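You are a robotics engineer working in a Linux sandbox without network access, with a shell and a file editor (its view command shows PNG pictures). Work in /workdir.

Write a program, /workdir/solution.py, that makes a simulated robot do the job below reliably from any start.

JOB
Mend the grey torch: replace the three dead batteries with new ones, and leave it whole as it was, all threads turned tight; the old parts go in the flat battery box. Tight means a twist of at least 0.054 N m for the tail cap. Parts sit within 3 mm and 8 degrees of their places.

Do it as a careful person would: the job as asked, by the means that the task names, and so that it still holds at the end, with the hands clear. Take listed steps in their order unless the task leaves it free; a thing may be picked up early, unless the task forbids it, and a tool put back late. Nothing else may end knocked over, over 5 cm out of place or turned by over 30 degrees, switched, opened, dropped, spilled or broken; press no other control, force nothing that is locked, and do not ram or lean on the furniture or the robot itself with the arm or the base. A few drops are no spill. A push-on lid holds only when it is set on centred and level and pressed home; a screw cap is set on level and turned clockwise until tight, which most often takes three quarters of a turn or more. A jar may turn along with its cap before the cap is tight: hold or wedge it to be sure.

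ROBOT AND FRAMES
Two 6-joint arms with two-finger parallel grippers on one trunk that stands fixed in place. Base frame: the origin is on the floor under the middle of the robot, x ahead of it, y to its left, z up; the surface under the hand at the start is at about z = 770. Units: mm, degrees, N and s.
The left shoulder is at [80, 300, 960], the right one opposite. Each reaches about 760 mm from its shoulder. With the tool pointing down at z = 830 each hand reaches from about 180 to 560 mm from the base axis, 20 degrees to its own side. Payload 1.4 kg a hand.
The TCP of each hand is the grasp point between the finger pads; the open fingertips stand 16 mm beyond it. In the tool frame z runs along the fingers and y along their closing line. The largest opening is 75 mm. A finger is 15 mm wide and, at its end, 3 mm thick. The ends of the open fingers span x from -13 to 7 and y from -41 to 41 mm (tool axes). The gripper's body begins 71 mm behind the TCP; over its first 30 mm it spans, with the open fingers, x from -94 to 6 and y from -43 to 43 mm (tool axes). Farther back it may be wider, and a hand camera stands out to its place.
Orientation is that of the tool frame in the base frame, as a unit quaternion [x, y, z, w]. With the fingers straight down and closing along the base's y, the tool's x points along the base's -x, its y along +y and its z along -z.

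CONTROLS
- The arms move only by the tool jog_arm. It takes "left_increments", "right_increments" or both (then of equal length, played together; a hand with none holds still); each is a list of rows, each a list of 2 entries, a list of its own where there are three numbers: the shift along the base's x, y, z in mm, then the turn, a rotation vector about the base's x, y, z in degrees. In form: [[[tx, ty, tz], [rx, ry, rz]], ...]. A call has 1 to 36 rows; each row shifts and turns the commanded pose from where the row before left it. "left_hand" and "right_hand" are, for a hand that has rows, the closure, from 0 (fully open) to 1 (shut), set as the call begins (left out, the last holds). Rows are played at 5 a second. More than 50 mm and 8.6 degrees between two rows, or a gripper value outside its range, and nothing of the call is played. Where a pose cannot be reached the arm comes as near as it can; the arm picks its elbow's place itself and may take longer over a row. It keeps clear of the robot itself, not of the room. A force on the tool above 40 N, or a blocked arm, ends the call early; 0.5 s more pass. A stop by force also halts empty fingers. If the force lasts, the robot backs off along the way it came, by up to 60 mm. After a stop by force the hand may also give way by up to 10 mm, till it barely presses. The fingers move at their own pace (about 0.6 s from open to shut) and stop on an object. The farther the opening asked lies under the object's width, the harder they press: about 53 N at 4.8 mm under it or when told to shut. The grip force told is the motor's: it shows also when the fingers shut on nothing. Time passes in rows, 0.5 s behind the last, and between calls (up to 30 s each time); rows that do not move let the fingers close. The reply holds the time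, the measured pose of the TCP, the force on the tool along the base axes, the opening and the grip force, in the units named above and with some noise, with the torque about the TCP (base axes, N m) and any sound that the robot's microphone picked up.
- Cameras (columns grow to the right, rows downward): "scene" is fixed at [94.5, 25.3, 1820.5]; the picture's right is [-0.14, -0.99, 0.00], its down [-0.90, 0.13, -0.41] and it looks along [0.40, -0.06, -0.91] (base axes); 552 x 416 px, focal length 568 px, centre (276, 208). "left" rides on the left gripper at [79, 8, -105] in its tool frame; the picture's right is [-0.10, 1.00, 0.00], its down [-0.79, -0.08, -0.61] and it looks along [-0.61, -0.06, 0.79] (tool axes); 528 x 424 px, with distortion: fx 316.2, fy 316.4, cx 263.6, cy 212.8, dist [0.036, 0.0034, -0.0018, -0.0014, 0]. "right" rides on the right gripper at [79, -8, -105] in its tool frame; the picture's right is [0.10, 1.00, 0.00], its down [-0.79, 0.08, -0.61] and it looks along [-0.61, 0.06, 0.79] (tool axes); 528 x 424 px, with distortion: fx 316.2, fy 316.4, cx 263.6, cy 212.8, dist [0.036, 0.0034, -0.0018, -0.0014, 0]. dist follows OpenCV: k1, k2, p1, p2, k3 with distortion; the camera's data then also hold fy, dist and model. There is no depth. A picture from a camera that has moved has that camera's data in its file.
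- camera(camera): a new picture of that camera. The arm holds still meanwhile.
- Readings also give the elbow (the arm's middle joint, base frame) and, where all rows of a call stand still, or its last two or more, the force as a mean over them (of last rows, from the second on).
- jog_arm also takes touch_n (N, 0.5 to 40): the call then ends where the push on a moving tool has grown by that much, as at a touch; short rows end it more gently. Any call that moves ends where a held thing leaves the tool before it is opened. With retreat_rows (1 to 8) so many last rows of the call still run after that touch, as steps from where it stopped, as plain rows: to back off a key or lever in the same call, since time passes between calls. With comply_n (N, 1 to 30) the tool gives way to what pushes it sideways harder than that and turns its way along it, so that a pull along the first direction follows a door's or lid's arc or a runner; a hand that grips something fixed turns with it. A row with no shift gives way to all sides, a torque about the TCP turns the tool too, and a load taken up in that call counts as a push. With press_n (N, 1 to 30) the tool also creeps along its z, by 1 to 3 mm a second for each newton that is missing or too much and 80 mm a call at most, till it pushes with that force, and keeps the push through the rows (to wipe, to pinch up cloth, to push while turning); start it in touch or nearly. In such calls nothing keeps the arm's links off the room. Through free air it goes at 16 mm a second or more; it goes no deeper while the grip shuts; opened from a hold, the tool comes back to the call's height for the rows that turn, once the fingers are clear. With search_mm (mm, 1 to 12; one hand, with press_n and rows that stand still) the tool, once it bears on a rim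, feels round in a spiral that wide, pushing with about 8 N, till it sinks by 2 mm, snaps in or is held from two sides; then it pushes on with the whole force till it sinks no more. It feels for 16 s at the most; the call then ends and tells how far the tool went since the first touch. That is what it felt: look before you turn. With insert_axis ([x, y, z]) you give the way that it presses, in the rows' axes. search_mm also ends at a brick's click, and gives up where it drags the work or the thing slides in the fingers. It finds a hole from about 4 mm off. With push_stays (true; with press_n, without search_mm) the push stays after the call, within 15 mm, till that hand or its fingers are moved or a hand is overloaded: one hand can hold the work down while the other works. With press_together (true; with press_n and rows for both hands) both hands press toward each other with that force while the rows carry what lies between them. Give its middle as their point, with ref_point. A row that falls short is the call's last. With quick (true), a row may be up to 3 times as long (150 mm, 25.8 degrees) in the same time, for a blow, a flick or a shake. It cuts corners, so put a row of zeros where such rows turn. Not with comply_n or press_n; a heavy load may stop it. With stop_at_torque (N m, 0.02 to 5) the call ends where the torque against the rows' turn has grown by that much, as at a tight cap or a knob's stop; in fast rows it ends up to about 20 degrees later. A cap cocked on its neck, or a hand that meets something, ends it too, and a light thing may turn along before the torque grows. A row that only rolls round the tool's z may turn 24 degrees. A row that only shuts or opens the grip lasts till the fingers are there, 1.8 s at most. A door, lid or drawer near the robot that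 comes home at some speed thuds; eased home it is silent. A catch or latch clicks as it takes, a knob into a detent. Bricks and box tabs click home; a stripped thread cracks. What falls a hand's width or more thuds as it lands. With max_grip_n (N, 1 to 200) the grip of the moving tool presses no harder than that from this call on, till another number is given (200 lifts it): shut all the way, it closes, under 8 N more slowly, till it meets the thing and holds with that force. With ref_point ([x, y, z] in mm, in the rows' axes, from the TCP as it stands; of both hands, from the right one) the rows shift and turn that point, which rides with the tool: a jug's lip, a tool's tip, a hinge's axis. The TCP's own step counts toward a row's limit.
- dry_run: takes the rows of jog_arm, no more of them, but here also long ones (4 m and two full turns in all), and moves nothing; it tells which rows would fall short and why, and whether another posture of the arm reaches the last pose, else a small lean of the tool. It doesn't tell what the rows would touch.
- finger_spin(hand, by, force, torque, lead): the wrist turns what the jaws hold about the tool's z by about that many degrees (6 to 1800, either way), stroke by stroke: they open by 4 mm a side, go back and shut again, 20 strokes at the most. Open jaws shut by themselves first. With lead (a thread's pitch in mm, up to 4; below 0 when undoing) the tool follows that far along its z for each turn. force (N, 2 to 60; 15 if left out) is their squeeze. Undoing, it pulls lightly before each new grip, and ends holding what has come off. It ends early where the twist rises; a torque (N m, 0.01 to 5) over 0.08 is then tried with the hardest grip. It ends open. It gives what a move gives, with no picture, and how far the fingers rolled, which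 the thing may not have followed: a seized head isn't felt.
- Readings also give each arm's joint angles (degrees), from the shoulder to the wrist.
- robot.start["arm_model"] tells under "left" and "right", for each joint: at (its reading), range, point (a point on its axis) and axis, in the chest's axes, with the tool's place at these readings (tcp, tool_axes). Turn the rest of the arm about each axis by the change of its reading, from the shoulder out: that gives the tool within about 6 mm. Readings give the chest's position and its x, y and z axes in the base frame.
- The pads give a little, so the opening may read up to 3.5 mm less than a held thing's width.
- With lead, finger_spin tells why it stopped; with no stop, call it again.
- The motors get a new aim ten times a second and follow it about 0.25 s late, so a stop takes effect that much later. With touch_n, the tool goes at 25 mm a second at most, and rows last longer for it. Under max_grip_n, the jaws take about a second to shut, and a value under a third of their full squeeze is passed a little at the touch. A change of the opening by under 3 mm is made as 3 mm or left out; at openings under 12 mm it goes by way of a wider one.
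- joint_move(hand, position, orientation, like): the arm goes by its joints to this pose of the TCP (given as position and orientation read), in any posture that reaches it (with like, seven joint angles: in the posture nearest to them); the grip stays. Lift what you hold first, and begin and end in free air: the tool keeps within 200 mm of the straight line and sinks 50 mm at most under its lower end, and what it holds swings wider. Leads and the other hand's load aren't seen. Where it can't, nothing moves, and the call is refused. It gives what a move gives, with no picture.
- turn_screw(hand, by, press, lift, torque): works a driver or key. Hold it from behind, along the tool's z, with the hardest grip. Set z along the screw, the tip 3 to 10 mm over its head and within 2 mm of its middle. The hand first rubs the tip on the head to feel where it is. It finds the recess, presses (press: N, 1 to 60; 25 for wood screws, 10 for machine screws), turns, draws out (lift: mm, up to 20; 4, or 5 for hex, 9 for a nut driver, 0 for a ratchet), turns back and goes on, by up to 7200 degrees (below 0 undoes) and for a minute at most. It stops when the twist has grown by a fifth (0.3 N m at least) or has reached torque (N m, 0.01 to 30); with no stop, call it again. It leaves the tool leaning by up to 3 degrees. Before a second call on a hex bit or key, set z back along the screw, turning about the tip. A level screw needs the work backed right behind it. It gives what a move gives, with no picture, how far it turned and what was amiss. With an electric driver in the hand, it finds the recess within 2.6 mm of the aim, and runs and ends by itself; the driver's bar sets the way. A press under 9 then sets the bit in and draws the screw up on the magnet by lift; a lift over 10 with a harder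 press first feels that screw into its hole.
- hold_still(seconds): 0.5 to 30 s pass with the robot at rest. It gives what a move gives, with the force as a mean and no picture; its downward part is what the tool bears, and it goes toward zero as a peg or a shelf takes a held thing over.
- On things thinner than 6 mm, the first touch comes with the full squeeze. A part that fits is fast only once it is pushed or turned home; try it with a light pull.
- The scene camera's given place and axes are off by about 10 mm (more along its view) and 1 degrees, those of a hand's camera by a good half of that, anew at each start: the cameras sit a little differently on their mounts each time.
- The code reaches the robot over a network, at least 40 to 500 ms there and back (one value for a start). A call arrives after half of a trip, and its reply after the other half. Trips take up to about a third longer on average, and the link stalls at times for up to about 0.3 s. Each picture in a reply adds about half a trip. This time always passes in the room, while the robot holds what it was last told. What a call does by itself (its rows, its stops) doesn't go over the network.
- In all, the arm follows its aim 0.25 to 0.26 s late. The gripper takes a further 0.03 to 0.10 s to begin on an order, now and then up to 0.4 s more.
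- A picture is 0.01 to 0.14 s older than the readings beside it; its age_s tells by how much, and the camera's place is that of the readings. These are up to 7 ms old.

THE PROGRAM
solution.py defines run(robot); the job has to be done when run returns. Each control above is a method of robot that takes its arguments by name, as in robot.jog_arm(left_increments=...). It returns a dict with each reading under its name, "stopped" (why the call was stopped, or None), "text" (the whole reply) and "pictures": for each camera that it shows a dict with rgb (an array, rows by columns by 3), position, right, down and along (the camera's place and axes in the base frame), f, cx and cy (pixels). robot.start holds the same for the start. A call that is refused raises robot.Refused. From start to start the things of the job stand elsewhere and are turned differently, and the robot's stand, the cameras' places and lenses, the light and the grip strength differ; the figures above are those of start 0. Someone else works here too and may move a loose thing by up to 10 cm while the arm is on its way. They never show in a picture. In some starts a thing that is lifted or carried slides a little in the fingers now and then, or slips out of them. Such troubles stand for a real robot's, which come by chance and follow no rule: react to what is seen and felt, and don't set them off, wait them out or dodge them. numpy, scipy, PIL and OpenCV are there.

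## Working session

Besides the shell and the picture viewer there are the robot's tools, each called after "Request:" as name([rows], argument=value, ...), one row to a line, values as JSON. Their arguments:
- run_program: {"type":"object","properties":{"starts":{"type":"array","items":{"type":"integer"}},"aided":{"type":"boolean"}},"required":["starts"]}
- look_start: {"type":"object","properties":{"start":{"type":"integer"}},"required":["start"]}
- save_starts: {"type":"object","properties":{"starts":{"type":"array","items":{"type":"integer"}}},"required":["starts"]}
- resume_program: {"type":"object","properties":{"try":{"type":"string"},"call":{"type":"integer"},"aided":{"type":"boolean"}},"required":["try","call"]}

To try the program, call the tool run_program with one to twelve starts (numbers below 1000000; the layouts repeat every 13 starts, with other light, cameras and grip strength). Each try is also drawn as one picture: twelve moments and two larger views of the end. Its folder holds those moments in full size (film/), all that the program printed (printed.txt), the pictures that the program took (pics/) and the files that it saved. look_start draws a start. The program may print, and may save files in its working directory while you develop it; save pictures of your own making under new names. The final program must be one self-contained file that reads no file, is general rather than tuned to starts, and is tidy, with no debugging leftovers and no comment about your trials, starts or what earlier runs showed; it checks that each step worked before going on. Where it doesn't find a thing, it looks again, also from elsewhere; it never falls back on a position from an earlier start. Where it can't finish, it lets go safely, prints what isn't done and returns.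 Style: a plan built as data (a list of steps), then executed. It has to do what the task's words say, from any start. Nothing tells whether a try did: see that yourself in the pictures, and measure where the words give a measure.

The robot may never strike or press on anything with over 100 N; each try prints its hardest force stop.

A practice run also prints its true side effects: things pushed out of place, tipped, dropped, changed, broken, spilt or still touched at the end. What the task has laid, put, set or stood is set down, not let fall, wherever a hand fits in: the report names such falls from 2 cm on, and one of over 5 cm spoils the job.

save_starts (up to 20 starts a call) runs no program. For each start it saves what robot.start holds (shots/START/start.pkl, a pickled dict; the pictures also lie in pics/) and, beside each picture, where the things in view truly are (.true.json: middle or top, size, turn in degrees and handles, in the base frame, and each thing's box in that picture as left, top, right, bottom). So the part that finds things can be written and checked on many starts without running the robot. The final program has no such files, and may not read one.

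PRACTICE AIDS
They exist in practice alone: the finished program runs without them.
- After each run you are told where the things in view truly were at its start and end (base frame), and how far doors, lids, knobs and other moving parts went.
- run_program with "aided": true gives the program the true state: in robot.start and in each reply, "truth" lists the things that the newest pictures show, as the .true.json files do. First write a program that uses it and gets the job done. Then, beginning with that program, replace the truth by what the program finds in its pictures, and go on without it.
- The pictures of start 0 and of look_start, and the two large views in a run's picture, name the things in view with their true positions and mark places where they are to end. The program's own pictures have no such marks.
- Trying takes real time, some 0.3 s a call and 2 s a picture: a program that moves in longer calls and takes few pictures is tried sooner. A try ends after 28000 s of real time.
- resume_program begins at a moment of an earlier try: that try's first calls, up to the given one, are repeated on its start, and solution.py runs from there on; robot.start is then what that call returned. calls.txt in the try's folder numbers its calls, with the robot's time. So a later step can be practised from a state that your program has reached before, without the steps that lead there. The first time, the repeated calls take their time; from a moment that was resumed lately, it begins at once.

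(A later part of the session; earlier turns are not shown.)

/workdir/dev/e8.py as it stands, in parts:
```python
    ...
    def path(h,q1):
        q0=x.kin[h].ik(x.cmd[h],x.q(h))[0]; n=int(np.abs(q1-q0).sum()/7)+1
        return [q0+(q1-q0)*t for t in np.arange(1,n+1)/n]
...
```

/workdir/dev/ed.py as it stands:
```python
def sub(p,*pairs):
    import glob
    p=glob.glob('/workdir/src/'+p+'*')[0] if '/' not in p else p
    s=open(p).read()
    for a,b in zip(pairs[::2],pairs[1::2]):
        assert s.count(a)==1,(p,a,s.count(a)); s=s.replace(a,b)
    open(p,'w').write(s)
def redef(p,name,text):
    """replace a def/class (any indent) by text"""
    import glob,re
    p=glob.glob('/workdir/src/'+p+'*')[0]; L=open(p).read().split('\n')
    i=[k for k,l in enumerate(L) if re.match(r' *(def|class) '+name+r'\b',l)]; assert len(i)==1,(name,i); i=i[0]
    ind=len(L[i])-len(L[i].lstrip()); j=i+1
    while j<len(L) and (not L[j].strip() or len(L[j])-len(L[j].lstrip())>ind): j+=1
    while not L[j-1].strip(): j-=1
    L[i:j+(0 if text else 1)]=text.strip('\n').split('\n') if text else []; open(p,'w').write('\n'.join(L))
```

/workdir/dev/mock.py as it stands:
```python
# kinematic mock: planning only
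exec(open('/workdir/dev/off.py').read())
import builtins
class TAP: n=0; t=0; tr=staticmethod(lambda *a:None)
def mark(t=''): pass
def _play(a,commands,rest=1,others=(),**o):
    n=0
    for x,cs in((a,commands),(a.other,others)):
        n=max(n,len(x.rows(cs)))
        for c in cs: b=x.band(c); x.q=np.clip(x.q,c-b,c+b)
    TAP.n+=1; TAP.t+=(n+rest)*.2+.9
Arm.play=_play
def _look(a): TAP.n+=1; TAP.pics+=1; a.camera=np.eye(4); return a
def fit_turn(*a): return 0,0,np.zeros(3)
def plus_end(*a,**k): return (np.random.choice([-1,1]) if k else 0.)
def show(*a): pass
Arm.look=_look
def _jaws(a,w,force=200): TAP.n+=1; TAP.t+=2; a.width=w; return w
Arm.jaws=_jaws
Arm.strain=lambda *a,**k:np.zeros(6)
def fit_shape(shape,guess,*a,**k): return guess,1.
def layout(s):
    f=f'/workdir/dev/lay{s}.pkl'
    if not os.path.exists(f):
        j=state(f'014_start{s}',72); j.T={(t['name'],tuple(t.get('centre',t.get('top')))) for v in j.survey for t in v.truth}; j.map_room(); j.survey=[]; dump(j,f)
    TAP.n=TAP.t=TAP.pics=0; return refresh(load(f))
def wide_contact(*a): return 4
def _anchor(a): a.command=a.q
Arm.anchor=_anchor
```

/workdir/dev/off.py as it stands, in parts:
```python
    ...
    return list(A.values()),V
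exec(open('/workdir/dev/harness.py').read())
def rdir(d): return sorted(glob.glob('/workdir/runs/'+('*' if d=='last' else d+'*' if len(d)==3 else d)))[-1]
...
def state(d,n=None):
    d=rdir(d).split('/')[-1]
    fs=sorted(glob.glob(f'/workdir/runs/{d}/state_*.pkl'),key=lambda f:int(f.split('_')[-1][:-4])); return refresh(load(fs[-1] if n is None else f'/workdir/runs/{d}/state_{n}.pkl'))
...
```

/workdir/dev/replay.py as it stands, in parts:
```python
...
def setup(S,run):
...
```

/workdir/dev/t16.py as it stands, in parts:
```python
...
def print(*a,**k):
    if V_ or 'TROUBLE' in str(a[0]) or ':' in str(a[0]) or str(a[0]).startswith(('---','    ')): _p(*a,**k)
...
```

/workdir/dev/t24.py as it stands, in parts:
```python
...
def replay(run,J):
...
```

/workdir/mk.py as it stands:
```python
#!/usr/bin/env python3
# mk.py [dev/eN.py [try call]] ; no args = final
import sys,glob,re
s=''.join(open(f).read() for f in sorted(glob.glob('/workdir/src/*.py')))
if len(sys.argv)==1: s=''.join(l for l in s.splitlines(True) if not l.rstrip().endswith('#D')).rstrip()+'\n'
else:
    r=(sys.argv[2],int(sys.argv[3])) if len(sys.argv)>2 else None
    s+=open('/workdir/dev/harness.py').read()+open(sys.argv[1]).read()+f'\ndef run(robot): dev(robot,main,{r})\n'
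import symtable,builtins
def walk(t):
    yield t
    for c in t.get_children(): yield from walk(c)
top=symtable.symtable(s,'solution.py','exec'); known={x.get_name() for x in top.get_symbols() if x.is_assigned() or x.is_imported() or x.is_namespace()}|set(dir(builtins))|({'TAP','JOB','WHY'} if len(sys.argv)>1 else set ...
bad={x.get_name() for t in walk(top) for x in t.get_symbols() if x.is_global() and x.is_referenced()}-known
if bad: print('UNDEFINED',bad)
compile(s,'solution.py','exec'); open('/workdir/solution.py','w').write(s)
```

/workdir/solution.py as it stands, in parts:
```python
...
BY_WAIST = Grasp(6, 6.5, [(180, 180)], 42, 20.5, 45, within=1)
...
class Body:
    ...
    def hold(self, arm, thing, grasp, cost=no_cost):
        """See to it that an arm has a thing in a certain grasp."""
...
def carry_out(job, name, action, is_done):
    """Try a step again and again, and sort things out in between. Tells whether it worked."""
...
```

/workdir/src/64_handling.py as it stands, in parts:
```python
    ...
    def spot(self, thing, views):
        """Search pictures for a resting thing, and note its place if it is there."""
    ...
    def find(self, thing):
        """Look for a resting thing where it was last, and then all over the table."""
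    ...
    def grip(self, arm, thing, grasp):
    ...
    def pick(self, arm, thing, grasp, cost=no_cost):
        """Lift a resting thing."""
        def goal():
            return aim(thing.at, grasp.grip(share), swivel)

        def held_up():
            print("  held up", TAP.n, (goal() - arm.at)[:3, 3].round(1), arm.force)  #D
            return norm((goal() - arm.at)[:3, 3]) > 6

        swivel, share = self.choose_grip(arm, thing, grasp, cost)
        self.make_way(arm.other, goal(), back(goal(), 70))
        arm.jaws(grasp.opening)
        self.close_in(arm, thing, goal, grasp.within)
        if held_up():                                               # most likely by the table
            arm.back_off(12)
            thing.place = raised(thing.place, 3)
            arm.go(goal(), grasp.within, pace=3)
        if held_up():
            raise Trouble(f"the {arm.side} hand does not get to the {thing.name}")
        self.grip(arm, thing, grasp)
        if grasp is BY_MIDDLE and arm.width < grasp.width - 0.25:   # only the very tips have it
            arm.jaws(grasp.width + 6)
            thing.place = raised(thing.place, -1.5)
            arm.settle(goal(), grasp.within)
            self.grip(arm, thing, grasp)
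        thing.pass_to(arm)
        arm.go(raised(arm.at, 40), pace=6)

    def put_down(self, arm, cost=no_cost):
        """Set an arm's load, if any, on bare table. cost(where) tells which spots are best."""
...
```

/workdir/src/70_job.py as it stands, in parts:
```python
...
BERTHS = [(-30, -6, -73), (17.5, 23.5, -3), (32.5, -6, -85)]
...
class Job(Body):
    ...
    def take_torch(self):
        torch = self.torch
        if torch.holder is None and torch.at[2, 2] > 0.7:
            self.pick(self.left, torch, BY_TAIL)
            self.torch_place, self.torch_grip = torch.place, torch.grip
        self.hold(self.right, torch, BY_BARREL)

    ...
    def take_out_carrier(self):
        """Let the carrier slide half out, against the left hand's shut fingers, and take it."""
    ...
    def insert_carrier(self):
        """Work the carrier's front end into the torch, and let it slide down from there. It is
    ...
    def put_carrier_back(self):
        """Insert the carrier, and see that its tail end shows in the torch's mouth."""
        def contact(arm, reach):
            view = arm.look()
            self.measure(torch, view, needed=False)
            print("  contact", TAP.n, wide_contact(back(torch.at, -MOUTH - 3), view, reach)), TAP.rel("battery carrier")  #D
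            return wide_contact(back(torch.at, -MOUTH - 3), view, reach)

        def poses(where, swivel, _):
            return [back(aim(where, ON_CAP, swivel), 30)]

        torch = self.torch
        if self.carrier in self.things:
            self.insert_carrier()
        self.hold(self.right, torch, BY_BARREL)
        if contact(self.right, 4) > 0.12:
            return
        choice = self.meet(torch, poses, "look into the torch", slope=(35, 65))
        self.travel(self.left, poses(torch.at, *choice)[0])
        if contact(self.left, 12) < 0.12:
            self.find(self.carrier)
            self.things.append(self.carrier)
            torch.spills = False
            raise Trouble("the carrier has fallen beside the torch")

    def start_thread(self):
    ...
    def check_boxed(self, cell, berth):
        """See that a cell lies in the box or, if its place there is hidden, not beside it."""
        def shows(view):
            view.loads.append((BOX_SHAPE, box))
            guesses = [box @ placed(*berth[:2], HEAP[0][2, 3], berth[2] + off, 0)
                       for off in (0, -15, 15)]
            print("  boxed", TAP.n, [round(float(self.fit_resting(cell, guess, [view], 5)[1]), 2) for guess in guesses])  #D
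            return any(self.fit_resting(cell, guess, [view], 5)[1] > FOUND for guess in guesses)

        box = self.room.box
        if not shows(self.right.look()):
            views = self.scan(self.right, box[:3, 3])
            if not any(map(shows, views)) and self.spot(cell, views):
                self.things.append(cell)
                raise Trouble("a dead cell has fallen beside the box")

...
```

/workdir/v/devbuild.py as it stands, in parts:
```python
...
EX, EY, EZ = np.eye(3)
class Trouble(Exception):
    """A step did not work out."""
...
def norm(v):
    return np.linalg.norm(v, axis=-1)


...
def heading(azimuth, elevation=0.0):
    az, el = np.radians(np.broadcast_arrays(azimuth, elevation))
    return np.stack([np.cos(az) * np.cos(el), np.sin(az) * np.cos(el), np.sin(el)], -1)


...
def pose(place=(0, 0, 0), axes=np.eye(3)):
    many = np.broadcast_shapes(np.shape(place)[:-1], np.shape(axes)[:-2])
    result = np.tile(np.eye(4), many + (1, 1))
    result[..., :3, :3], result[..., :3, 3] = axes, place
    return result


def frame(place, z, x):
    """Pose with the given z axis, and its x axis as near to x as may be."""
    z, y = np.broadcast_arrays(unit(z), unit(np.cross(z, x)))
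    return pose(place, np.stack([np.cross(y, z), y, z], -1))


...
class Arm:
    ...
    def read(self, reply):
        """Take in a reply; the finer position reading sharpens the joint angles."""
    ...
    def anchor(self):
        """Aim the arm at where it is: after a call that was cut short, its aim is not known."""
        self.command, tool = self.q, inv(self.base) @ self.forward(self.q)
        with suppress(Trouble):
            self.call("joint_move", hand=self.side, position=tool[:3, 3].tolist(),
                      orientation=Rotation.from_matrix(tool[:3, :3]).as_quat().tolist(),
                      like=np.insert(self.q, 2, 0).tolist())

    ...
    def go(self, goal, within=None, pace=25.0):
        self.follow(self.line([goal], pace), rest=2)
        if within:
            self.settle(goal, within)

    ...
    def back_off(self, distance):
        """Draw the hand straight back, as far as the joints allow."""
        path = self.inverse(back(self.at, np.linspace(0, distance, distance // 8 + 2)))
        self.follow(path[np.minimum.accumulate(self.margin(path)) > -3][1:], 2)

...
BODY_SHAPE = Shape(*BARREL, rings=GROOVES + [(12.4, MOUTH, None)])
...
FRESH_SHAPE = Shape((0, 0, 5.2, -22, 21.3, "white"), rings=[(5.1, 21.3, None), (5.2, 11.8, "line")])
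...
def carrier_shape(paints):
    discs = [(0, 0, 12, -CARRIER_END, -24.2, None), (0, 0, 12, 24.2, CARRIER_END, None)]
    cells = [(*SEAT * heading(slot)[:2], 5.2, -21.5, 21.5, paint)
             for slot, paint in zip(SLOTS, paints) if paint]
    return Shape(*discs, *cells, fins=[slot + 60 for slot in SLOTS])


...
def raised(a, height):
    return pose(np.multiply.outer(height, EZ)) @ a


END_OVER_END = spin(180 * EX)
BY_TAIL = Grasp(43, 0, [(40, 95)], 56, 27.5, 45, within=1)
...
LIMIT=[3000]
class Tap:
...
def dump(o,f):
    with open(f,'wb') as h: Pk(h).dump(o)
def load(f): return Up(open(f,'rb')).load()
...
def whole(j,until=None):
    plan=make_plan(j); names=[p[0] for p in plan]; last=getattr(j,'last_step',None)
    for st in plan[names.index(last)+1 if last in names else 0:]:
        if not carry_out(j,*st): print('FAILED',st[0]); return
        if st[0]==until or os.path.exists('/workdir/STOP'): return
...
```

```bash
cd /workdir && python3 - <<'EOF'
import sys; sys.path.insert(0,'/workdir/dev')
from ed import *
sub('64','''        if held_up():                                               # most likely by the table
            arm.back_off(12)
            thing.place = raised(thing.place, 3)
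            arm.go(goal(), grasp.within, pace=3)
        if held_up():
            raise Trouble(f"the {arm.side} hand does not get to the {thing.name}")
''','''        if miss() > 6:                                              # the tips may be on the table
            arm.back_off(12)
            thing.place = raised(thing.place, thing.shape.radius / 4)
            arm.go(goal(), grasp.within, pace=3)
            if miss() > 3:
                raise Trouble(f"the {arm.side} hand does not get to the {thing.name}")
''','''        def held_up():
            print("  held up", TAP.n, (goal() - arm.at)[:3, 3].round(1), arm.force)  #D
            return norm((goal() - arm.at)[:3, 3]) > 6
''','''        def miss():
            print("  miss", TAP.n, (goal() - arm.at)[:3, 3].round(1), arm.force)  #D
            return norm((goal() - arm.at)[:3, 3])
''')
sub('70','''            if not any(map(shows, views)) and self.spot(cell, views):
                self.things.append(cell)
''','''            if (not any(map(shows, views)) and self.spot(cell, views)
                    and norm((cell.at - box)[:2, 3]) < 110):
                self.things.append(cell)
''')
EOF
cat > dev/t115.py <<'EOF'
exec(open('/workdir/dev/off.py').read())
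sys.path.insert(0,'/workdir/dev'); import replay,types
class TAP: n=0; things=[]
j,view=replay.setup(types.SimpleNamespace(**globals()),'053_start102')
j.survey=[]; j.robot=Tap(j.robot)
j.paints[:]=['white']*3; j.carrier.shape=carrier_shape(j.paints)
top=j.room.top
j.carrier.place=frame([289,86,776],heading(181),EZ); j.carrier.rolled=True; j.carrier.doubt=61
j.torch.shape=BODY_SHAPE; j.torch.place=frame([289,23,top+16],heading(-13),EZ); j.torch.rolled=True
j.torch_place=pose([260,140,top+54]); j.torch_grip=BY_TAIL.grip(0.5)
j.cap.place=pose([309,410,top+3.8])
for d,(x,y,a) in zip(j.dead,((295,182,143),(387,30,91),(374,136,89))): d.place=frame([x,y,top+5.2],heading(a),EZ)
for f in j.fresh: f.shape=FRESH_SHAPE
j.things=[j.torch,j.cap,j.carrier,*j.dead]; j.last_step='put in new cell 3'
for k in (1035,): print(j.spot(j.torch,[view(k,44)]),j.torch.at)
dump(j,'/workdir/runs/053_start102/state_972.pkl')
EOF
python3 dev/t115.py | tail -12
cat > dev/e54.py <<'EOF'

def main(j):
    for a in j.arms: a.read(TAP.start); a.anchor()
    j.find(j.cap); j.find(j.torch)
    print(j.cap.at, j.torch.at)
    whole(j)
EOF
./mk.py dev/e54.py 053_start102 972; rm -f STOP
```

```text
misfit 0.2624841823238737 [-0.2 -0.   0.3 -6.9 -0.1 -1.2] [ 0.1  0.6 -0.   0.4 -1.9  3.1]
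stand [380.  272.  789.5] 0.7364363999599003
box [ 496.  -156.   809.5] 0.5959311739723776 [ 501.7 -158.7  809.7] 0.34135339741698584
top 767.5
  spot torch [0.64, 0.64, 0.61, 0.61] [(array([273.,  26., 786.]), 0.41), (array([289.,  22., 783.]), 0.72), (array([260.,  23., 784.]), 0.09), (array([249.,  24., 783.]), 0.16)]
True [[  0.   -0.2   1.  288.8]
 [  0.   -1.   -0.2  22.1]
 [  1.    0.   -0.  783.4]
 [  0.    0.    0.    1. ]]
```

Request:
resume_program(try="053_start102", call=972, aided=true)

```text
start 102: the program ran to its end; ended at 2955 s after 524 calls; force stops 0; side effects: cell old was pushed out of place; cell old was pushed out of place; torch is still touched; picture: runs/055_start102/film.png
truly, at the start (base frame, mm): torch middle [263.0, 151.0, 822.0], turned -61.0 degrees; new white battery middle [371.0, 320.0, 798.0], turned 150.0 degrees; new white battery middle [372.0, 275.0, 798.0], turned 150.0 degrees; new white battery middle [372.0, 230.0, 798.0], turned 150.0 degrees; tail cap middle [263.0, 151.0, 867.0], turned -61.0 degrees; lower case middle [365.0, -305.0, 796.0], turned -90.0 degrees; battery stand middle [390.0, 275.0, 781.0], turned -90.0 degrees; test battery box middle [492.0, -280.0, 791.0], turned -95.0 degrees; untested alkaline battery middle [492.0, -306.0, 779.0], turned 17.0 degrees; assembly board middle [305.0, -305.0, 779.0], turned -90.0 degrees; untested alkaline battery middle [489.0, -267.0, 779.0], turned 157.0 degrees; untested alkaline battery middle [500.0, -245.0, 779.0], turned -3.0 degrees; lamp board middle [365.0, -440.0, 794.0], turned -90.0 degrees; upper case middle [255.0, -305.0, 792.0], turned -90.0 degrees; dynamo middle [365.0, -170.0, 791.0], turned -90.0 degrees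; rechargeable battery middle [528.0, -391.0, 779.0], turned -38.0 degrees
truly, at the end (base frame, mm): battery carrier middle [410.0, -244.0, 923.0], turned 171.0 degrees; torch middle [404.0, -254.0, 915.0], turned -17.0 degrees; tail cap middle [309.0, 416.0, 779.0], turned 163.0 degrees; dead battery middle [295.0, 192.0, 775.0], turned 53.0 degrees; dead battery middle [387.0, 39.0, 775.0], turned 1.0 degrees; dead battery middle [374.0, 146.0, 775.0], turned 179.0 degrees; flat battery box top [499.0, -165.0, 773.0], turned -84.0 degrees; grey torch zoom head middle [388.0, -278.0, 892.0], slid to 0.6 (shut 0.0, open 14.0); lower case middle [365.0, -305.0, 796.0], turned -90.0 degrees; test battery box middle [492.0, -280.0, 791.0], turned -95.0 degrees; dynamo middle [365.0, -170.0, 791.0], turned -90.0 degrees; untested alkaline battery middle [489.0, -267.0, 779.0], turned 157.0 degrees; untested alkaline battery middle [500.0, -245.0, 779.0], turned -3.0 degrees; battery stand middle [394.0, 273.0, 781.0], turned -89.0 degrees; untested alkaline battery middle [492.0, -306.0, 779.0], turned 17.0 degrees; flat battery box middle [499.0, -165.0, 791.0], turned -84.0 degrees
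truly, parts that move: grey torch zoom head slides from 0 (shut) to 14 (open) mm: 0 at the start, 0 to 0.6 on the way, 0.6 at the end; test key slides from 0 (shut) to 2 (open) mm: -0 at the start, -0 to -0 on the way, -0 at the end; grey torch carrier first contact spring slides from 0 (shut) to 3 (open) mm: 1.2 at the start, 1.2 to 1.2 on the way, 1.2 at the end; grey torch button slides from 0 (shut) to 2 (open) mm: -0 at the start, -0 to -0 on the way, -0 at the end; grey torch carrier third contact spring slides from 0 (shut) to 3 (open) mm: 1.2 at the start, 1.2 to 1.5 on the way, 1.5 at the end
```

```bash
cd /workdir; ls runs | tail -3; cut -c1-190 runs/055_start102/log.txt | head -230
```

```text
053_start108
053_start109
055_start102
  choose look [  0.19  -0.35 120.91 310.52] 0.31
  choose look [  0.37   0.16 144.6  310.  ] 0.22
  choose look [ -0.13   0.38  69.56 310.  ] 0.25
  spot tail cap [0.8, 0.2, 0.19, 0.69, 0.69, 0.38, 0.38] [(array([302., 416., 771.]), 0.65), (array([356., 164., 772.]), -0.1), (array([306., 416., 782.]), 0.22), (array([296., 420., 778.]),
  choose look [ -0.29  -0.28  30.34 310.  ] 0.21
  choose look [  0.26  -0.31  62.8  310.  ] 0.25
  choose look [   0.34    0.23 -134.94  310.  ] 0.49
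  spot torch [0.72, 0.72, 0.57, 0.57] [(array([273.,  25., 783.]), 0.3), (array([289.,  21., 784.]), 0.46), (array([260.,  28., 782.]), 0.18), (array([289.,  21., 784.]), 0.42)]
[[  1.    -0.    -0.   301.64]
 [ -0.     1.    -0.   416.28]
 [  0.     0.     1.   770.79]
 [  0.     0.     0.     1.  ]] [[  0.01  -0.22   0.98 289.02]
 [ -0.    -0.98  -0.22  20.7 ]
 [  1.    -0.    -0.01 784.4 ]
 [  0.     0.     0.     1.  ]]
  choose pick up the carrier [0.05 0.47] 103.78
    cost [0.31] [0.  0.5]
      [('left', array([  45.,   23.,  127.,   30.,   90., -134.]), np.float64(-14.0))] room [13.]
      [('left', array([  45.,   15.,  122.,   42.,   90., -134.]), np.float64(-14.0))] room [36.]
      [('left', array([  45.,   17.,  124.,   39.,   90., -134.]), np.float64(-14.0))] room [27.3]
  choose pick up the carrier [0.26 0.47] 0.24
  choose pick up the carrier [0.06 0.47] 0.23
  measure 991 l carrier [-1.4  0.1  0.9 12.5 -1.4 -1. ] 0.79 turn -12+-5 err 2
  measure 993 l carrier [-0.4  0.9 -0.6 -0.  -0.4  0.3] 0.76 turn 0+-4 err 2
  measure 995 l carrier [ 1.5 -0.4 -0.4 -2.5  0.7 -0.1] 0.73 turn 2+-3 err -1
  miss 996 [ 0.  -0.7  0.3] [ 2.4 -1.1 -0.9]
  grip 997 carrier 19.9
  choose set down the carrier [ 285.51  274.07   -6.19 -122.22   -0.25    0.34] 1.1
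  measure 1000 l carrier [-0.4 -0.9  0.1 -6.7 -7.6  0.2] 0.81 turn 10+-4 err -3
  measure 1011 l carrier [-1.2 -1.5 -1.9  1.  -0.6 -0.3] 0.88 turn 0+-4 err -2
put the carrier back: there is no room or reach to pick up the carrier
  TROUBLE 1011 ['carry_out', 'put_carrier_back', 'insert_carrier', 'hold', 'pick', 'choose_grip', 'choose']
  choose pick up the carrier [-1.22  0.04] 1.71
  measure 1019 l carrier [ 2.  -0.   0.   1.7  1.9  0.2] 0.82 turn -2+-5 err 0
  measure 1021 l carrier [ 0.2  0.   0.9  0.7 -0.4 -0. ] 0.82 turn 0+-3 err 0
  measure 1023 l carrier [ 0.   0.3  0.2 -0.4  0.2  0. ] 0.81 turn 0+-3 err 0
  miss 1027 [ 0.1  0.7 -0.3] [-0.3 -1.3 -0.2]
  grip 1028 carrier 19.9
  choose pick up the torch [-7.8   0.34] 0.84
  choose make way [277.89 316.47 850.    13.62] 1.14
  measure 1033 r torch [ 0.2 -0.2 -1.8 -0.1 -0.6  0. ] 0.78
  measure 1035 r torch [ 0.1  0.3 -0.1 -0.  -0.1  0.1] 0.75
  measure 1037 r torch [-1.   1.2  2.6 -0.2 -0.9  0.3] 0.72
  miss 1042 [ 0.1 -0.   0.5] [ 1.8  4.1 -2.1]
  grip 1043 torch 28.1
  measure 1045 l carrier [ 0.7 -0.3 -0.  -6.8 -8.2 -0.2] 0.82 turn 10+-9 err 0
  choose put in the carrier [376.39  39.78 884.43 -22.92  48.52   4.74 -54.93   0.56] 1.7
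  choose make way [282.33 341.08 850.09   8.43] 0.98
  measure 1050 r torch [ 0.6  0.4  0.3 -0.4  0.6  0.4] 0.53
  measure 1052 l torch [ 1.1 -0.5 -0.5  1.   1.1 -0.5] 0.72
  measure 1056 l torch [ 0.3  0.2 -0.8 -0.4 -0.6  0.1] 0.77
  measure 1058 l carrier [-0.5  0.  -0.1 -1.1  0.   0.5] 0.78 turn 0+-9 err -1
  measure 1058 l torch [-0.1  0.1 -0.1 -0.1  0.   0.1] 0.77
  measure 1058 r carrier [-0.1 -1.5  1.2 -1.3  1.8 -4.5] 0.63 turn -5+-7 err 4
  measure 1058 r torch [-0.8  0.2  1.8  1.   0.9 -0.4] 0.57
  both [-1.7 -1.4 14.9] [-1.5 -0.8 14.6] [-1.7 -0.2 15.2] [-1.6 -0.2 14.9]
  down 1064 [6.6 1.2 1.9]
  feel 1066 0 4 [ 5.7  1.  -6.4 -0.2 17.6  0. ] 8.0 4.0
  feel 1069 3 5 [  9.4  -1.8 -17.4   0.   16.7  -0. ] 10.0 6.0
  feel 1071 4 6 [ 10.   -2.1 -19.1   0.1  16.5  -0.1] 13.0 8.0
  feel 1074 3 7 [ 11.8  -0.5 -20.5  -0.3  12.   -0. ] 3.0 8.0
  feel 1077 2 7 [ 12.   -0.5 -27.5  -0.8   5.7   0.1] 2.0 9.0
  ran 1079 2 7 [ 12.2  -0.6 -30.9]
  sunk 1081 [ 11.9  -0.1 -29. ]
    T rel battery carrier [ 0.5  1.4 43.1]
  measure 1085 r torch [-0.8  0.4 -1.2 -1.3 -1.5  0.3] 0.59
  contact 1085 -0.065690875
    T rel battery carrier [-0.9 -0.6 14. ]
  choose look into the torch [342.24  39.01 850.96 128.86  40.9  -11.73 -28.7    1.  ] 1.88
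  measure 1092 r torch [ 0.6 -0.  -0.3  2.2  1.8  0.1] 0.66
  measure 1094 l torch [ 1.2  0.3 -2.6  0.1  0.   0.1] 0.59
  contact 1094 -0.16902971
    T rel battery carrier [-0.6 -0.4 13.9]
  choose look [ -0.22  -0.34  39.36 310.  ] 0.43
  choose make way [440.07 -96.96 879.17 -24.08] 2.7
  choose look [  0.32  -0.25  57.29 310.21] 0.24
  choose look [  0.27   0.29  11.61 324.51] 0.49
  choose make way [ 439.54 -139.41  870.59   -3.5 ] 1.98
  spot carrier [0.57, 0.57, 0.49, 0.49] [(array([ 357., -118.,  785.]), 0.09), (array([ 357., -117.,  785.]), 0.08), (array([255.,   2., 779.]), 0.06), (array([255.,   2., 779.]), 0.05)]
  choose look [ -0.09  -0.39  66.33 310.  ] 0.26
  choose look [  0.38  -0.12  85.1  310.  ] 0.23
  choose look [  0.16   0.38  37.68 310.  ] 0.18
  spot carrier [0.38, 0.38, 0.36, 0.36] [(array([375.,  45., 777.]), 0.16), (array([375.,  45., 777.]), 0.15), (array([279., 110., 779.]), 0.05), (array([279., 109., 780.]), 0.05)]
  choose look [ -0.23  -0.33  37.83 310.  ] 0.22
  choose look [  0.31  -0.26  52.44 310.  ] 0.23
  choose look [  0.28   0.29  17.3  311.32] 0.19
  spot carrier [0.51, 0.51, 0.5, 0.5] [(array([246.,   4., 778.]), 0.09), (array([245.,   4., 779.]), 0.08), (array([ 364., -110.,  777.]), 0.12), (array([ 364., -109.,  777.]), 0.12)]
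  choose look [  0.19  -0.36 111.23 310.51] 0.24
  choose look [  0.37   0.16 123.32 310.  ] 0.19
  choose look [ -0.12   0.38  76.69 310.76] 0.19
  spot carrier [0.58, 0.58, 0.56, 0.56] [(array([ 348., -103.,  777.]), 0.1), (array([ 348., -103.,  777.]), 0.1), (array([ 385., -102.,  778.]), 0.15), (array([ 385., -102.,  778.]), 0.15)]
  choose look [  0.12  -0.39 100.15 310.87] 0.35
  choose look [  0.4    0.08 136.57 310.  ] 0.23
  choose look [ -0.04   0.39  69.24 310.25] 0.26
  spot carrier [0.51, 0.51, 0.49, 0.49] [(array([331., 438., 779.]), 0.05), (array([331., 440., 779.]), 0.04), (array([342., 422., 778.]), 0.07), (array([342., 422., 778.]), 0.07)]
put the carrier back: the carrier is not where it should be
  TROUBLE 1128 ['carry_out', 'put_carrier_back', 'find', 'find']
  measure 1133 r torch [ 0.4  1.9  3.7  4.3 -1.1 -0.8] 0.81
  contact 1133 -0.1187731
    T rel battery carrier [-0.2 -0.3 14. ]
  choose look into the torch [281.65  92.19 850.   151.21  52.29 -17.49 -73.91   0.07] 1.4
  measure 1139 r torch [ 0.5 -0.3 -0.7  1.5  1.8  0.4] 0.59
  measure 1141 l torch [ 1.7  2.5 -3.6 -0.9 -1.5 -0. ] 0.77
  contact 1141 -0.07715559
    T rel battery carrier [-1.2 -0.2 13.4]
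  choose look [ -0.23  -0.34  39.21 310.08] 0.4
  choose make way [476.9  -72.65 874.82 -21.32] 2.96
  choose look [  0.32  -0.25  72.34 310.  ] 0.24
  choose look [  0.28   0.29  17.25 321.58] 0.42
  spot carrier [0.52, 0.52, 0.43, 0.43] [(array([ 357., -120.,  783.]), 0.09), (array([ 360., -122.,  783.]), 0.1), (array([ 465., -163.,  778.]), 0.2), (array([ 465., -163.,  778.]), 0.18)]
  choose look [ -0.08  -0.39  69.92 310.7 ] 0.27
  choose look [  0.39  -0.12  87.97 310.  ] 0.22
  choose look [  0.15   0.37  35.06 310.47] 0.2
  spot carrier [0.43, 0.43, 0.38, 0.38] [(array([258., 348., 779.]), 0.02), (array([256., 346., 779.]), 0.03), (array([368.,  49., 780.]), 0.1), (array([366.,  44., 773.]), 0.11)]
  choose look [ -0.23  -0.33  37.12 310.  ] 0.22
  choose look [  0.31  -0.26  75.27 310.  ] 0.22
  choose look [  0.28   0.29  18.28 310.  ] 0.19
  spot carrier [0.51, 0.51, 0.46, 0.46] [(array([ 356., -120.,  782.]), 0.11), (array([ 356., -120.,  782.]), 0.11), (array([250.,   3., 778.]), 0.04), (array([250.,   4., 779.]), 0.04)]
  choose look [  0.19  -0.37 118.23 310.  ] 0.33
  choose look [  0.37   0.15 150.   310.  ] 0.21
  choose look [ -0.12   0.39  87.05 310.16] 0.23
  spot carrier [0.59, 0.59, 0.58, 0.58] [(array([ 349., -104.,  779.]), 0.1), (array([ 349., -104.,  779.]), 0.1), (array([420., -70., 773.]), 0.19), (array([420., -74., 774.]), 0.2)]
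  choose look [  0.12  -0.39  95.59 310.  ] 0.35
  choose look [  0.4    0.08 112.   310.25] 0.23
  choose look [ -0.04   0.4   65.02 310.  ] 0.18
  spot carrier [0.48, 0.48, 0.46, 0.46] [(array([220., 367., 782.]), 0.05), (array([219., 367., 782.]), 0.05), (array([347., 438., 779.]), 0.03), (array([356., 443., 779.]), 0.02)]
put the carrier back: the carrier is not where it should be
  TROUBLE 1173 ['carry_out', 'put_carrier_back', 'find', 'find']
  choose set down the torch [287.66  90.69 -14.17 153.52   0.35   0.56] 0.8
  measure 1180 r torch [-4.9 -0.3  2.7  2.7  5.5 -0.6] 0.73
  unsettled 1188 [-1.37 -0.95 -1.86 -1.16 -0.03  0.32]
  measure 1193 r torch [ 3.8 -1.8 -2.4 -0.2 -0.5  0.5] 0.64
  choose pick up the torch [0.07 0.61] 0.18
  measure 1196 r torch [-0.6 -0.3 -1.  -0.5 -0.9  0. ] 0.7
  measure 1199 r torch [ 1.2  0.2  0.1 -0.2 -0.5 -0.2] 0.74
  measure 1201 r torch [-0.5 -0.1 -0.6  0.2  0.4 -0. ] 0.59
  miss 1202 [0.3 0.6 0.2] [-1.5 -0.8 -0.7]
  grip 1203 torch 28.1
  measure 1205 r torch [ 0.8 -0.3  0.  -0.3 -0.7  0.5] 0.69
  contact 1205 -0.020164847
    T rel battery carrier [-0.7 -0.3 14.3]
  choose look into the torch [293.57  97.02 850.   117.7   40.21  16.11 -26.27   0.64] 1.35
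  measure 1209 r torch [-0.4 -0.1  0.1  2.   1.5 -0.6] 0.72
  measure 1211 l torch [ 1.   0.5  1.9 -2.  -1.2  0.2] 0.93
  contact 1211 -0.124878645
    T rel battery carrier [ 0.1 -0.3 13.7]
  choose look [ -0.23  -0.33  38.8  310.62] 0.43
  choose make way [474.24 -72.53 877.98 -34.49] 2.83
  choose look [  0.31  -0.26  74.06 310.  ] 0.23
  choose look [  0.28   0.29  18.6  310.  ] 0.2
  spot carrier [0.52, 0.52, 0.45, 0.45] [(array([ 356., -120.,  783.]), 0.11), (array([ 356., -119.,  782.]), 0.1), (array([250.,   3., 777.]), 0.03), (array([247.,   5., 780.]), 0.06)]
  choose look [ -0.09  -0.4   64.35 310.  ] 0.28
  choose look [  0.39  -0.12  83.66 310.32] 0.24
  choose look [  0.16   0.38  38.76 310.  ] 0.2
  spot carrier [0.39, 0.39, 0.38, 0.38] [(array([375.,  46., 775.]), 0.15), (array([375.,  46., 775.]), 0.16), (array([280., 104., 779.]), 0.04), (array([280., 104., 779.]), 0.04)]
  choose look [ -0.23  -0.33  37.32 310.28] 0.23
  choose look [  0.31  -0.26  78.88 310.  ] 0.22
  choose look [  0.28   0.29  18.95 313.95] 0.29
  spot carrier [0.47, 0.47, 0.44, 0.44] [(array([247.,   2., 778.]), 0.04), (array([247.,   1., 779.]), 0.05), (array([239.,  13., 779.]), 0.02), (array([239.,  12., 780.]), 0.02)]
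  choose look [  0.18  -0.35 116.94 310.  ] 0.23
  choose look [  0.37   0.15 149.09 310.  ] 0.2
  choose look [ -0.12   0.38  83.34 310.  ] 0.21
  spot carrier [0.57, 0.57, 0.51, 0.51] [(array([ 347., -102.,  778.]), 0.1), (array([ 347., -102.,  777.]), 0.1), (array([ 253., -115.,  778.]), 0.09), (array([ 253., -115.,  778.]), 0.09)]
  choose look [  0.11  -0.39 100.78 310.  ] 0.34
  choose look [  0.4    0.08 124.7  310.14] 0.21
  choose look [ -0.05   0.4   60.48 310.  ] 0.22
  spot carrier [0.51, 0.51, 0.46, 0.46] [(array([347., 437., 779.]), 0.02), (array([347., 437., 779.]), 0.02), (array([343., 422., 778.]), 0.06), (array([343., 421., 779.]), 0.06)]
put the carrier back: the carrier is not where it should be
  TROUBLE 1243 ['carry_out', 'put_carrier_back', 'find', 'find']
  measure 1248 r torch [-0.5  0.2 -1.9  1.9 -0.3 -0.2] 0.82
  contact 1248 -0.05527377
    T rel battery carrier [-0.1 -0.6 13.7]
  choose look into the torch [345.16  36.29 859.03 146.79  36.69 -24.   -67.98   0.52] 1.49
  measure 1253 r torch [ 0.9 -0.5 -0.6 -0.4 -0.2 -0.4] 0.6
  measure 1255 l torch [-1.3 -0.6  1.  -0.7 -0.4 -0.4] 0.6
  contact 1255 -0.090736866
    T rel battery carrier [-1.1  0.3 14. ]
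  choose look [ -0.22  -0.34  38.82 310.  ] 0.46
  choose make way [442.55 -89.52 875.47 -16.33] 2.56
  choose look [  0.31  -0.25  69.68 310.  ] 0.23
  choose make way [480.   -78.04 874.41  11.05] 1.95
  choose look [  0.28   0.29  19.46 310.28] 0.19
  spot carrier [0.51, 0.51, 0.4, 0.4] [(array([ 356., -121.,  782.]), 0.1), (array([ 357., -120.,  782.]), 0.09), (array([254.,   4., 778.]), 0.13), (array([256.,   5., 780.]), 0.08)]
  choose look [ -0.09  -0.4   72.82 310.  ] 0.26
  choose look [  0.39  -0.12  89.07 310.  ] 0.22
  choose look [  0.15   0.37  35.06 316.5 ] 0.31
  spot carrier [0.43, 0.43, 0.38, 0.38] [(array([249., 334., 779.]), -0.0), (array([250., 334., 779.]), -0.0), (array([260., 106., 779.]), 0.04), (array([260., 106., 779.]), 0.05)]
  choose look [ -0.22  -0.34  38.76 310.  ] 0.22
  choose look [  0.31  -0.26  69.37 310.  ] 0.21
  choose look [  0.29   0.29  14.52 310.  ] 0.22
  choose make way [ 438.75 -128.53  873.34    2.51] 2.2
  spot carrier [0.52, 0.52, 0.43, 0.43] [(array([ 363., -109.,  780.]), 0.11), (array([ 356., -121.,  783.]), 0.09), (array([246.,   4., 779.]), 0.14), (array([246.,   4., 779.]), 0.15)]
  choose look [  0.18  -0.36 109.47 310.7 ] 0.31
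  choose look [  0.38   0.16 129.42 310.43] 0.2
  choose look [ -0.12   0.38  87.07 310.  ] 0.18
  spot carrier [0.59, 0.59, 0.52, 0.52] [(array([ 350., -103.,  778.]), 0.09), (array([ 348., -102.,  777.]), 0.09), (array([263., -97., 777.]), 0.07), (array([263., -97., 777.]), 0.06)]
  choose look [  0.12  -0.39  97.93 312.04] 0.36
  choose look [  0.4    0.08 107.06 310.  ] 0.23
  choose look [ -0.05   0.4   55.81 310.  ] 0.2
  spot carrier [0.44, 0.44, 0.44, 0.44] [(array([353., 439., 779.]), 0.02), (array([353., 439., 779.]), 0.02), (array([427., 464., 780.]), 0.02), (array([426., 464., 780.]), 0.02)]
put the carrier back: the carrier is not where it should be
  TROUBLE 1289 ['carry_out', 'put_carrier_back', 'find', 'find']
  measure 1294 r torch [ 0.5  0.3 -0.9  1.5 -0.2 -0. ] 0.79
  contact 1294 -0.10199189
    T rel battery carrier [-0.9  0.2 14.5]
  choose look into the torch [333.92  69.8  850.95 148.96  40.18 -22.54 -74.24   0.07] 1.4
  measure 1299 r torch [ 0.5 -0.2 -0.4 -0.2 -0.2 -0.1] 0.57
  measure 1301 l torch [ 0.6 -0.3  1.7 -0.8 -1.  -0.2] 0.53
  contact 1301 -0.12131512
    T rel battery carrier [-0.4 -0.2 14.7]
  choose look [ -0.22  -0.34  39.18 310.88] 0.48
  choose make way [448.33 -80.85 874.58 -12.1 ] 2.68
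  choose look [  0.32  -0.25  64.23 310.  ] 0.23
  choose look [  0.28   0.29  18.57 310.53] 0.18
  choose make way [ 438.11 -121.36  877.72    0.45] 2.07
  spot carrier [0.49, 0.49, 0.42, 0.42] [(array([ 360., -123.,  780.]), 0.12), (array([ 357., -120.,  782.]), 0.1), (array([258.,   1., 779.]), 0.06), (array([256.,   2., 780.]), 0.05)]
  choose look [ -0.09  -0.4   63.8  310.36] 0.28
  choose look [  0.39  -0.12  79.03 310.25] 0.23
  choose look [  0.15   0.38  39.93 312.07] 0.21
  spot carrier [0.48, 0.48, 0.4, 0.4] [(array([277., 103., 778.]), 0.07), (array([278., 103., 778.]), 0.07), (array([370.,  46., 777.]), 0.1), (array([375.,  45., 775.]), 0.14)]
  choose look [ -0.23  -0.33  37.92 310.  ] 0.22
  choose look [  0.32  -0.26  72.48 310.  ] 0.23
  choose look [  0.28   0.29  16.8  310.  ] 0.21
  spot carrier [0.47, 0.47, 0.41, 0.41] [(array([ 356., -120.,  781.]), 0.08), (array([ 358., -121.,  781.]), 0.07), (array([ 255., -100.,  778.]), 0.07), (array([ 255., -100.,  778.]), 0.07
  choose look [  0.19  -0.36 120.81 310.06] 0.26
  choose look [  0.38   0.15 145.26 310.  ] 0.19
  choose look [ -0.12   0.39  79.52 310.65] 0.26
  spot carrier [0.57, 0.57, 0.56, 0.56] [(array([ 344., -102.,  778.]), 0.11), (array([ 347., -103.,  777.]), 0.11), (array([ 385., -102.,  778.]), 0.15), (array([ 385., -102.,  778.]), 0.14
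  choose look [  0.12  -0.39  96.16 310.  ] 0.34
  choose look [  0.4    0.08 115.56 310.59] 0.23
```

```bash
cd /workdir
grep -h -A1 "  contact" runs/052_start9[0-5]/log.txt | head -24; python3 - <<'EOF'
import sys; sys.path.insert(0,'/workdir/dev')
from ed import *
sub('70','''        if contact(self.left, 12) < 0.12:
            self.find(self.carrier)
            self.things.append(self.carrier)
            torch.spills = False
            raise Trouble("the carrier has fallen beside the torch")
''','''        if contact(self.left, 12) > 0.12:
            return
        with suppress(Lost):
            self.find(carrier)
            self.things.append(carrier)
            torch.spills = False
            raise Trouble("the carrier has fallen beside the torch")
        self.take_out_carrier()
        carrier.grip = carrier.sighted = carrier.grip @ END_OVER_END
        self.put_down(self.left)
        raise Trouble("the carrier was in the torch the wrong way round")
''','''        torch = self.torch
        if self.carrier in self.things:
            self.insert_carrier()
''','''        torch, carrier = self.torch, self.carrier
        if carrier in self.things:
            self.insert_carrier()
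''')
EOF
sed -n 1,200p src/10_geometry.py | grep -n -A8 "^class"; grep -n "def unit" -A4 src/10_geometry.py
```

```text
  contact 906 -0.005540848
    T rel battery carrier [-1.3 -0.3 15.8]
--
  contact 915 0.48413837
    T rel battery carrier [-1.5  0.6 15.9]
--
  contact 999 0.23281276
    T rel battery carrier [-0.6 -0.7 15.7]
--
  contact 1129 0.30128515
    T rel battery carrier [-1.6 -0.2 13.8]
--
  contact 943 0.02833891
    T rel battery carrier [-0.9  0.2 15.7]
--
  contact 951 0.18722868
    T rel battery carrier [-0.3  0.3 15.4]
--
  contact 854 -0.011945605
    T rel battery carrier [-0.6  0.6 16. ]
--
  contact 864 0.35462463
    T rel battery carrier [-0.7  0.  13.8]
--
25:class Trouble(Exception):
26-    """A step did not work out."""
27-
28-
29:class Lost(Trouble):
30-    """A thing is not where it should be."""
31-
32-    def __init__(self, thing):
33-        super().__init__(f"the {thing.name} is not where it should be")
34-        self.thing = thing
35-
36-
37:class OutOfReach(Trouble):
38-    """No posture serves."""
39-
40-
41-# ---------------------------------------------------------------- geometry
42-
43-def norm(v):
44-    return np.linalg.norm(v, axis=-1)
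45-
47:def unit(v):
48-    v = np.asarray(v, float)
49-    return v / (norm(v)[..., None] + 1e-12)
50-
51-
```

```bash
cd /workdir && sed -i 's/heading(181),EZ); j.carrier.rolled/heading(1),EZ); j.carrier.rolled/' dev/t115.py && python3 dev/t115.py | tail -1 && cat > dev/e54.py <<'EOF'

def main(j):
    for a in j.arms: a.read(TAP.start); a.anchor()
    j.cap.place=pose([301.6,416.3,770.8])
    if not carry_out(j,'stall test',lambda: j.hold(j.left,j.carrier,BY_WAIST,off_slot),None): return
    j.last_step='put in new cell 3'
    j.carrier.grip=j.carrier.sighted=j.carrier.grip@END_OVER_END
    j.put_down(j.left)
    LIMIT[0]=TAP.t+1100
    whole(j)
EOF
./mk.py dev/e54.py 053_start102 972; rm -f STOP; python3 - <<'EOF'
import re
s=open('/workdir/solution.py').read()
print([l for l in s.split('\n') if len(l)>100 and not l.endswith('#D')][:3])
EOF
```

```text
 [  0.    0.    0.    1. ]]
["    def __init__(s,robot,n=0): s.rb=robot; s.Refused=getattr(robot,'Refused',ZeroDivisionError); s.start=robot.start; s.n=n; s.log=[]; s.things=robot.start.get('truth',[]); s.truth={t['name']:t for t in s.things}; s.t=0", "            extra=[l for l in r['text'].split('\\n') if not l.startswith(('time','left_','right_','chest','taken','left joints allow','right joints allow','head pan','stops so far'))]", "            s.log.append((s.n,name,kw,{k:v for k,v in r.items() if k not in('pictures','truth')})); return r"]
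```

```bash
cd /workdir && cat dev/t16.py | cut -c1-220 | head -60; timeout 400 python3 dev/t16.py 0 3 2>&1 | tail -12 | cut -c1-200
```

```text
exec(open('/workdir/dev/mock.py').read())
def _grip(s,a,t,g): a.jaws(g.width); t.grasp=g
Body.grip=_grip
def _feel(s,site,edge,stages):
    p=[12,0,-20] if stages[-1]==ENTERING[-1] else [12,0,-2] if stages is CAPPING else [0,0,0]
    s.left.go(dipped(s.right.load.at@site,p,0)@inv(edge),pace=3)
Job.feel_in=_feel
Job.push=lambda *a:None
Job.stands_proud=lambda *a:np.zeros(2)
Job.measure_both=lambda s,*a:[a.look() for a in s.arms]
TAP.rel=TAP.tr
def _free(s,f):
    for _ in f: s.relax()
    if f[0]==0: return False
    s.left.go(back(s.left.at,40)); return True
Job.comes_free=_free
def _tight(s):
    for p in s.strokes(-1): s.left.follow(p); s.let_go(s.left); return 500
Job.turn_tight=_tight
Room.find_box=lambda *a:True
_p=print
def print(*a,**k):
    if V_ or 'TROUBLE' in str(a[0]) or ':' in str(a[0]) or str(a[0]).startswith(('---','    ')): _p(*a,**k)
V_=os.environ.get('V')
for s in map(int,sys.argv[1:]):
    j=layout(s); j.torch.shape=TORCH_SHAPE; j.cap.shape=CAP_SHAPE; [setattr(d,'shape',DEAD_SHAPE) for d in j.dead]; t=time.time(); j.torch_place=j.torch.place=pose(np.array([p for n,p in j.T if n=='torch'][0])-[3,0,2.5])
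    j.room.box[:2,3]=np.array([p for n,p in j.T if n=='flat battery box'][0][:2])-[3,0]
    for c,p in zip(j.fresh,sorted([p for n,p in j.T if n=='new white battery'],key=lambda p:p[1])): c.place=pose(np.array(p)-[3,0,2.5]); c.shape=RACKED_SHAPE
    for st in make_plan(j)[2:]:
        if not carry_out(j,*st): _p('FAILED'); break
        if st[0]=='take out the carrier': j.carrier.sighted=j.carrier.grip=j.carrier.grip@twirl(s*60+30)
        print(st[0],round(TAP.t))
    _p(round(time.time()-t,1),round(TAP.t),TAP.n,TAP.pics,'torch off',gap(j.torch.at,j.torch_place)[:3].round())
--- 0 324.0
Traceback (most recent call last):
  File "/workdir/dev/t16.py", line 30, in <module>
    if not carry_out(j,*st): _p('FAILED'); break
           ~~~~~~~~~^^^^^^^
  File "<string>", line 2645, in carry_out
  File "<string>", line 2578, in box_cell
  File "<string>", line 2591, in check_boxed
  File "<string>", line 2584, in shows
AttributeError: 'Arm' object has no attribute 'loads'. Did you mean: 'load'?
```

```bash
cd /workdir && sed -i 's/^Room.find_box=lambda \*a:True/Room.find_box=lambda *a:True\nJob.check_boxed=lambda s,*a:s.scan(s.right,s.room.box[:3,3])/' dev/t16.py && head -3 dev/t97.py | cut -c1-200; (timeout 500 python3 dev/t16.py 0 1 2 3 4 5 > v/m1.txt 2>&1 & timeout 500 python3 dev/t16.py 6 7 9 10 11 > v/m2.txt 2>&1; wait); cat v/m1.txt v/m2.txt | cut -c1-160
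cat > dev/t116.py <<'EOF'
exec(open('/workdir/dev/off.py').read())
import io,contextlib
class TAP: n=0
out=load('/workdir/v/boxed.pkl'); J=state('052_start90'); res=[]
for n,b,a,p,box in out:
    J.room.box=box; J.right.look=lambda:a; scanned=[]; J.scan=lambda *x:scanned.append(1) or [a]
    with contextlib.redirect_stdout(io.StringIO()): J.check_boxed(J.dead[0],BERTHS[b-1])
    res.append(len(scanned))
print(res)
EOF
python3 dev/t116.py
```

```text
# mock with injected faults: t97.py seed0 seed1
src=open('/workdir/dev/t16.py').read()
exec(src[:src.index('for s in map')])
--- 0 324.0
43.0 1129 616 200 torch off [0. 0. 3.]
--- 1 228.0
41.6 1102 613 200 torch off [-1.  0.  3.]
--- 2 176.0
46.4 1145 613 200 torch off [-0.  1.  3.]
--- 3 228.0
43.9 1129 620 200 torch off [-0.  0.  3.]
--- 4 228.0
51.8 1125 615 200 torch off [2. 0. 3.]
--- 5 280.0
40.0 1117 611 200 torch off [-0.  0.  3.]
--- 6 228.0
45.5 1133 618 200 torch off [-1. -1.  3.]
--- 7 176.0
51.1 1122 616 200 torch off [-0.  0.  3.]
--- 9 176.0
46.4 1122 611 200 torch off [-3. -1.  3.]
--- 10 284.0
43.2 1127 615 200 torch off [-1.  0.  3.]
--- 11 176.0
49.0 1124 614 200 torch off [0. 0. 3.]
[0, 0, 0, 0, 1, 0, 0, 1, 0, 0, 0, 0, 1, 1, 0, 0, 0, 0, 0, 0, 0, 0, 0, 0, 1, 1, 0, 0, 0, 0, 0, 0, 0, 0, 0, 0, 0, 0, 0, 0, 1, 0, 1, 0, 0, 0, 0, 0, 0, 0, 0, 0, 0, 0, 0, 0]
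```

Request:
resume_program(try="053_start102", call=972, aided=true)

```text
start 102: the program ran to its end; ended at 2946 s after 596 calls; force stops 0; side effects: torch is still touched; torch/cap is still touched; picture: runs/056_start102/film.png
truly, at the start (base frame, mm): torch middle [263.0, 151.0, 822.0], turned -61.0 degrees; new white battery middle [371.0, 320.0, 798.0], turned 150.0 degrees; new white battery middle [372.0, 275.0, 798.0], turned 150.0 degrees; new white battery middle [372.0, 230.0, 798.0], turned 150.0 degrees; tail cap middle [263.0, 151.0, 867.0], turned -61.0 degrees; lower case middle [365.0, -305.0, 796.0], turned -90.0 degrees; battery stand middle [390.0, 275.0, 781.0], turned -90.0 degrees; test battery box middle [492.0, -280.0, 791.0], turned -95.0 degrees; untested alkaline battery middle [492.0, -306.0, 779.0], turned 17.0 degrees; assembly board middle [305.0, -305.0, 779.0], turned -90.0 degrees; untested alkaline battery middle [489.0, -267.0, 779.0], turned 157.0 degrees; untested alkaline battery middle [500.0, -245.0, 779.0], turned -3.0 degrees; lamp board middle [365.0, -440.0, 794.0], turned -90.0 degrees; upper case middle [255.0, -305.0, 792.0], turned -90.0 degrees; dynamo middle [365.0, -170.0, 791.0], turned -90.0 degrees; rechargeable battery middle [528.0, -391.0, 779.0], turned -38.0 degrees
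truly, at the end (base frame, mm): torch middle [338.0, 186.0, 894.0], turned 102.0 degrees; tail cap middle [324.0, 195.0, 936.0], turned -75.0 degrees; dead battery middle [295.0, 192.0, 775.0], turned 53.0 degrees; dead battery middle [494.0, -127.0, 779.0], turned 14.0 degrees; dead battery middle [534.0, -180.0, 779.0], turned -85.0 degrees; grey torch button middle [322.0, 197.0, 943.0], slid to -0.0 (shut 0.0, open 2.0); grey torch zoom head middle [350.0, 178.0, 860.0], slid to 0.7 (shut 0.0, open 14.0); upper case middle [255.0, -305.0, 792.0], turned -90.0 degrees; assembly board middle [305.0, -305.0, 779.0], turned -90.0 degrees; lower case middle [365.0, -305.0, 796.0], turned -90.0 degrees; battery stand middle [394.0, 273.0, 781.0], turned -89.0 degrees; lamp board middle [365.0, -440.0, 794.0], turned -90.0 degrees; winding crank middle [255.0, -472.0, 790.0], turned -90.0 degrees; middle gear middle [260.0, -170.0, 786.0], turned -90.0 degrees; dynamo middle [365.0, -170.0, 791.0], turned -90.0 degrees; torch leaflet middle [561.0, 174.0, 903.0], turned -94.0 degrees
truly, parts that move: grey torch zoom head slides from 0 (shut) to 14 (open) mm: 0.2 at the start, 0.2 to 0.7 on the way, 0.7 at the end; grey torch carrier first contact spring slides from 0 (shut) to 3 (open) mm: 1.2 at the start, 1.2 to 1.2 on the way, 1.2 at the end; grey torch button slides from 0 (shut) to 2 (open) mm: -0 at the start, -0 to -0 on the way, -0 at the end; grey torch carrier third contact spring slides from 0 (shut) to 3 (open) mm: 1.5 at the start, 1.2 to 1.5 on the way, 1.2 at the end; grey torch carrier second contact spring slides from 0 (shut) to 3 (open) mm: 1.2 at the start, 1.2 to 1.2 on the way, 1.2 at the end; test key slides from 0 (shut) to 2 (open) mm: -0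 at the start, -0 to -0 on the way, -0 at the end; tester contact spring slides from 0 (shut) to 3 (open) mm: -0 at the start, -0 to -0 on the way, -0 at the end
tr(self.robot, name)(**options)
  File "solution.py", line 2674, in f
    if s.t>LIMIT[0]: raise SystemError('time limit')
                     ^^^^^^^^^^^^^^^^^^^^^^^^^^^^^^^
SystemError: time limit
```

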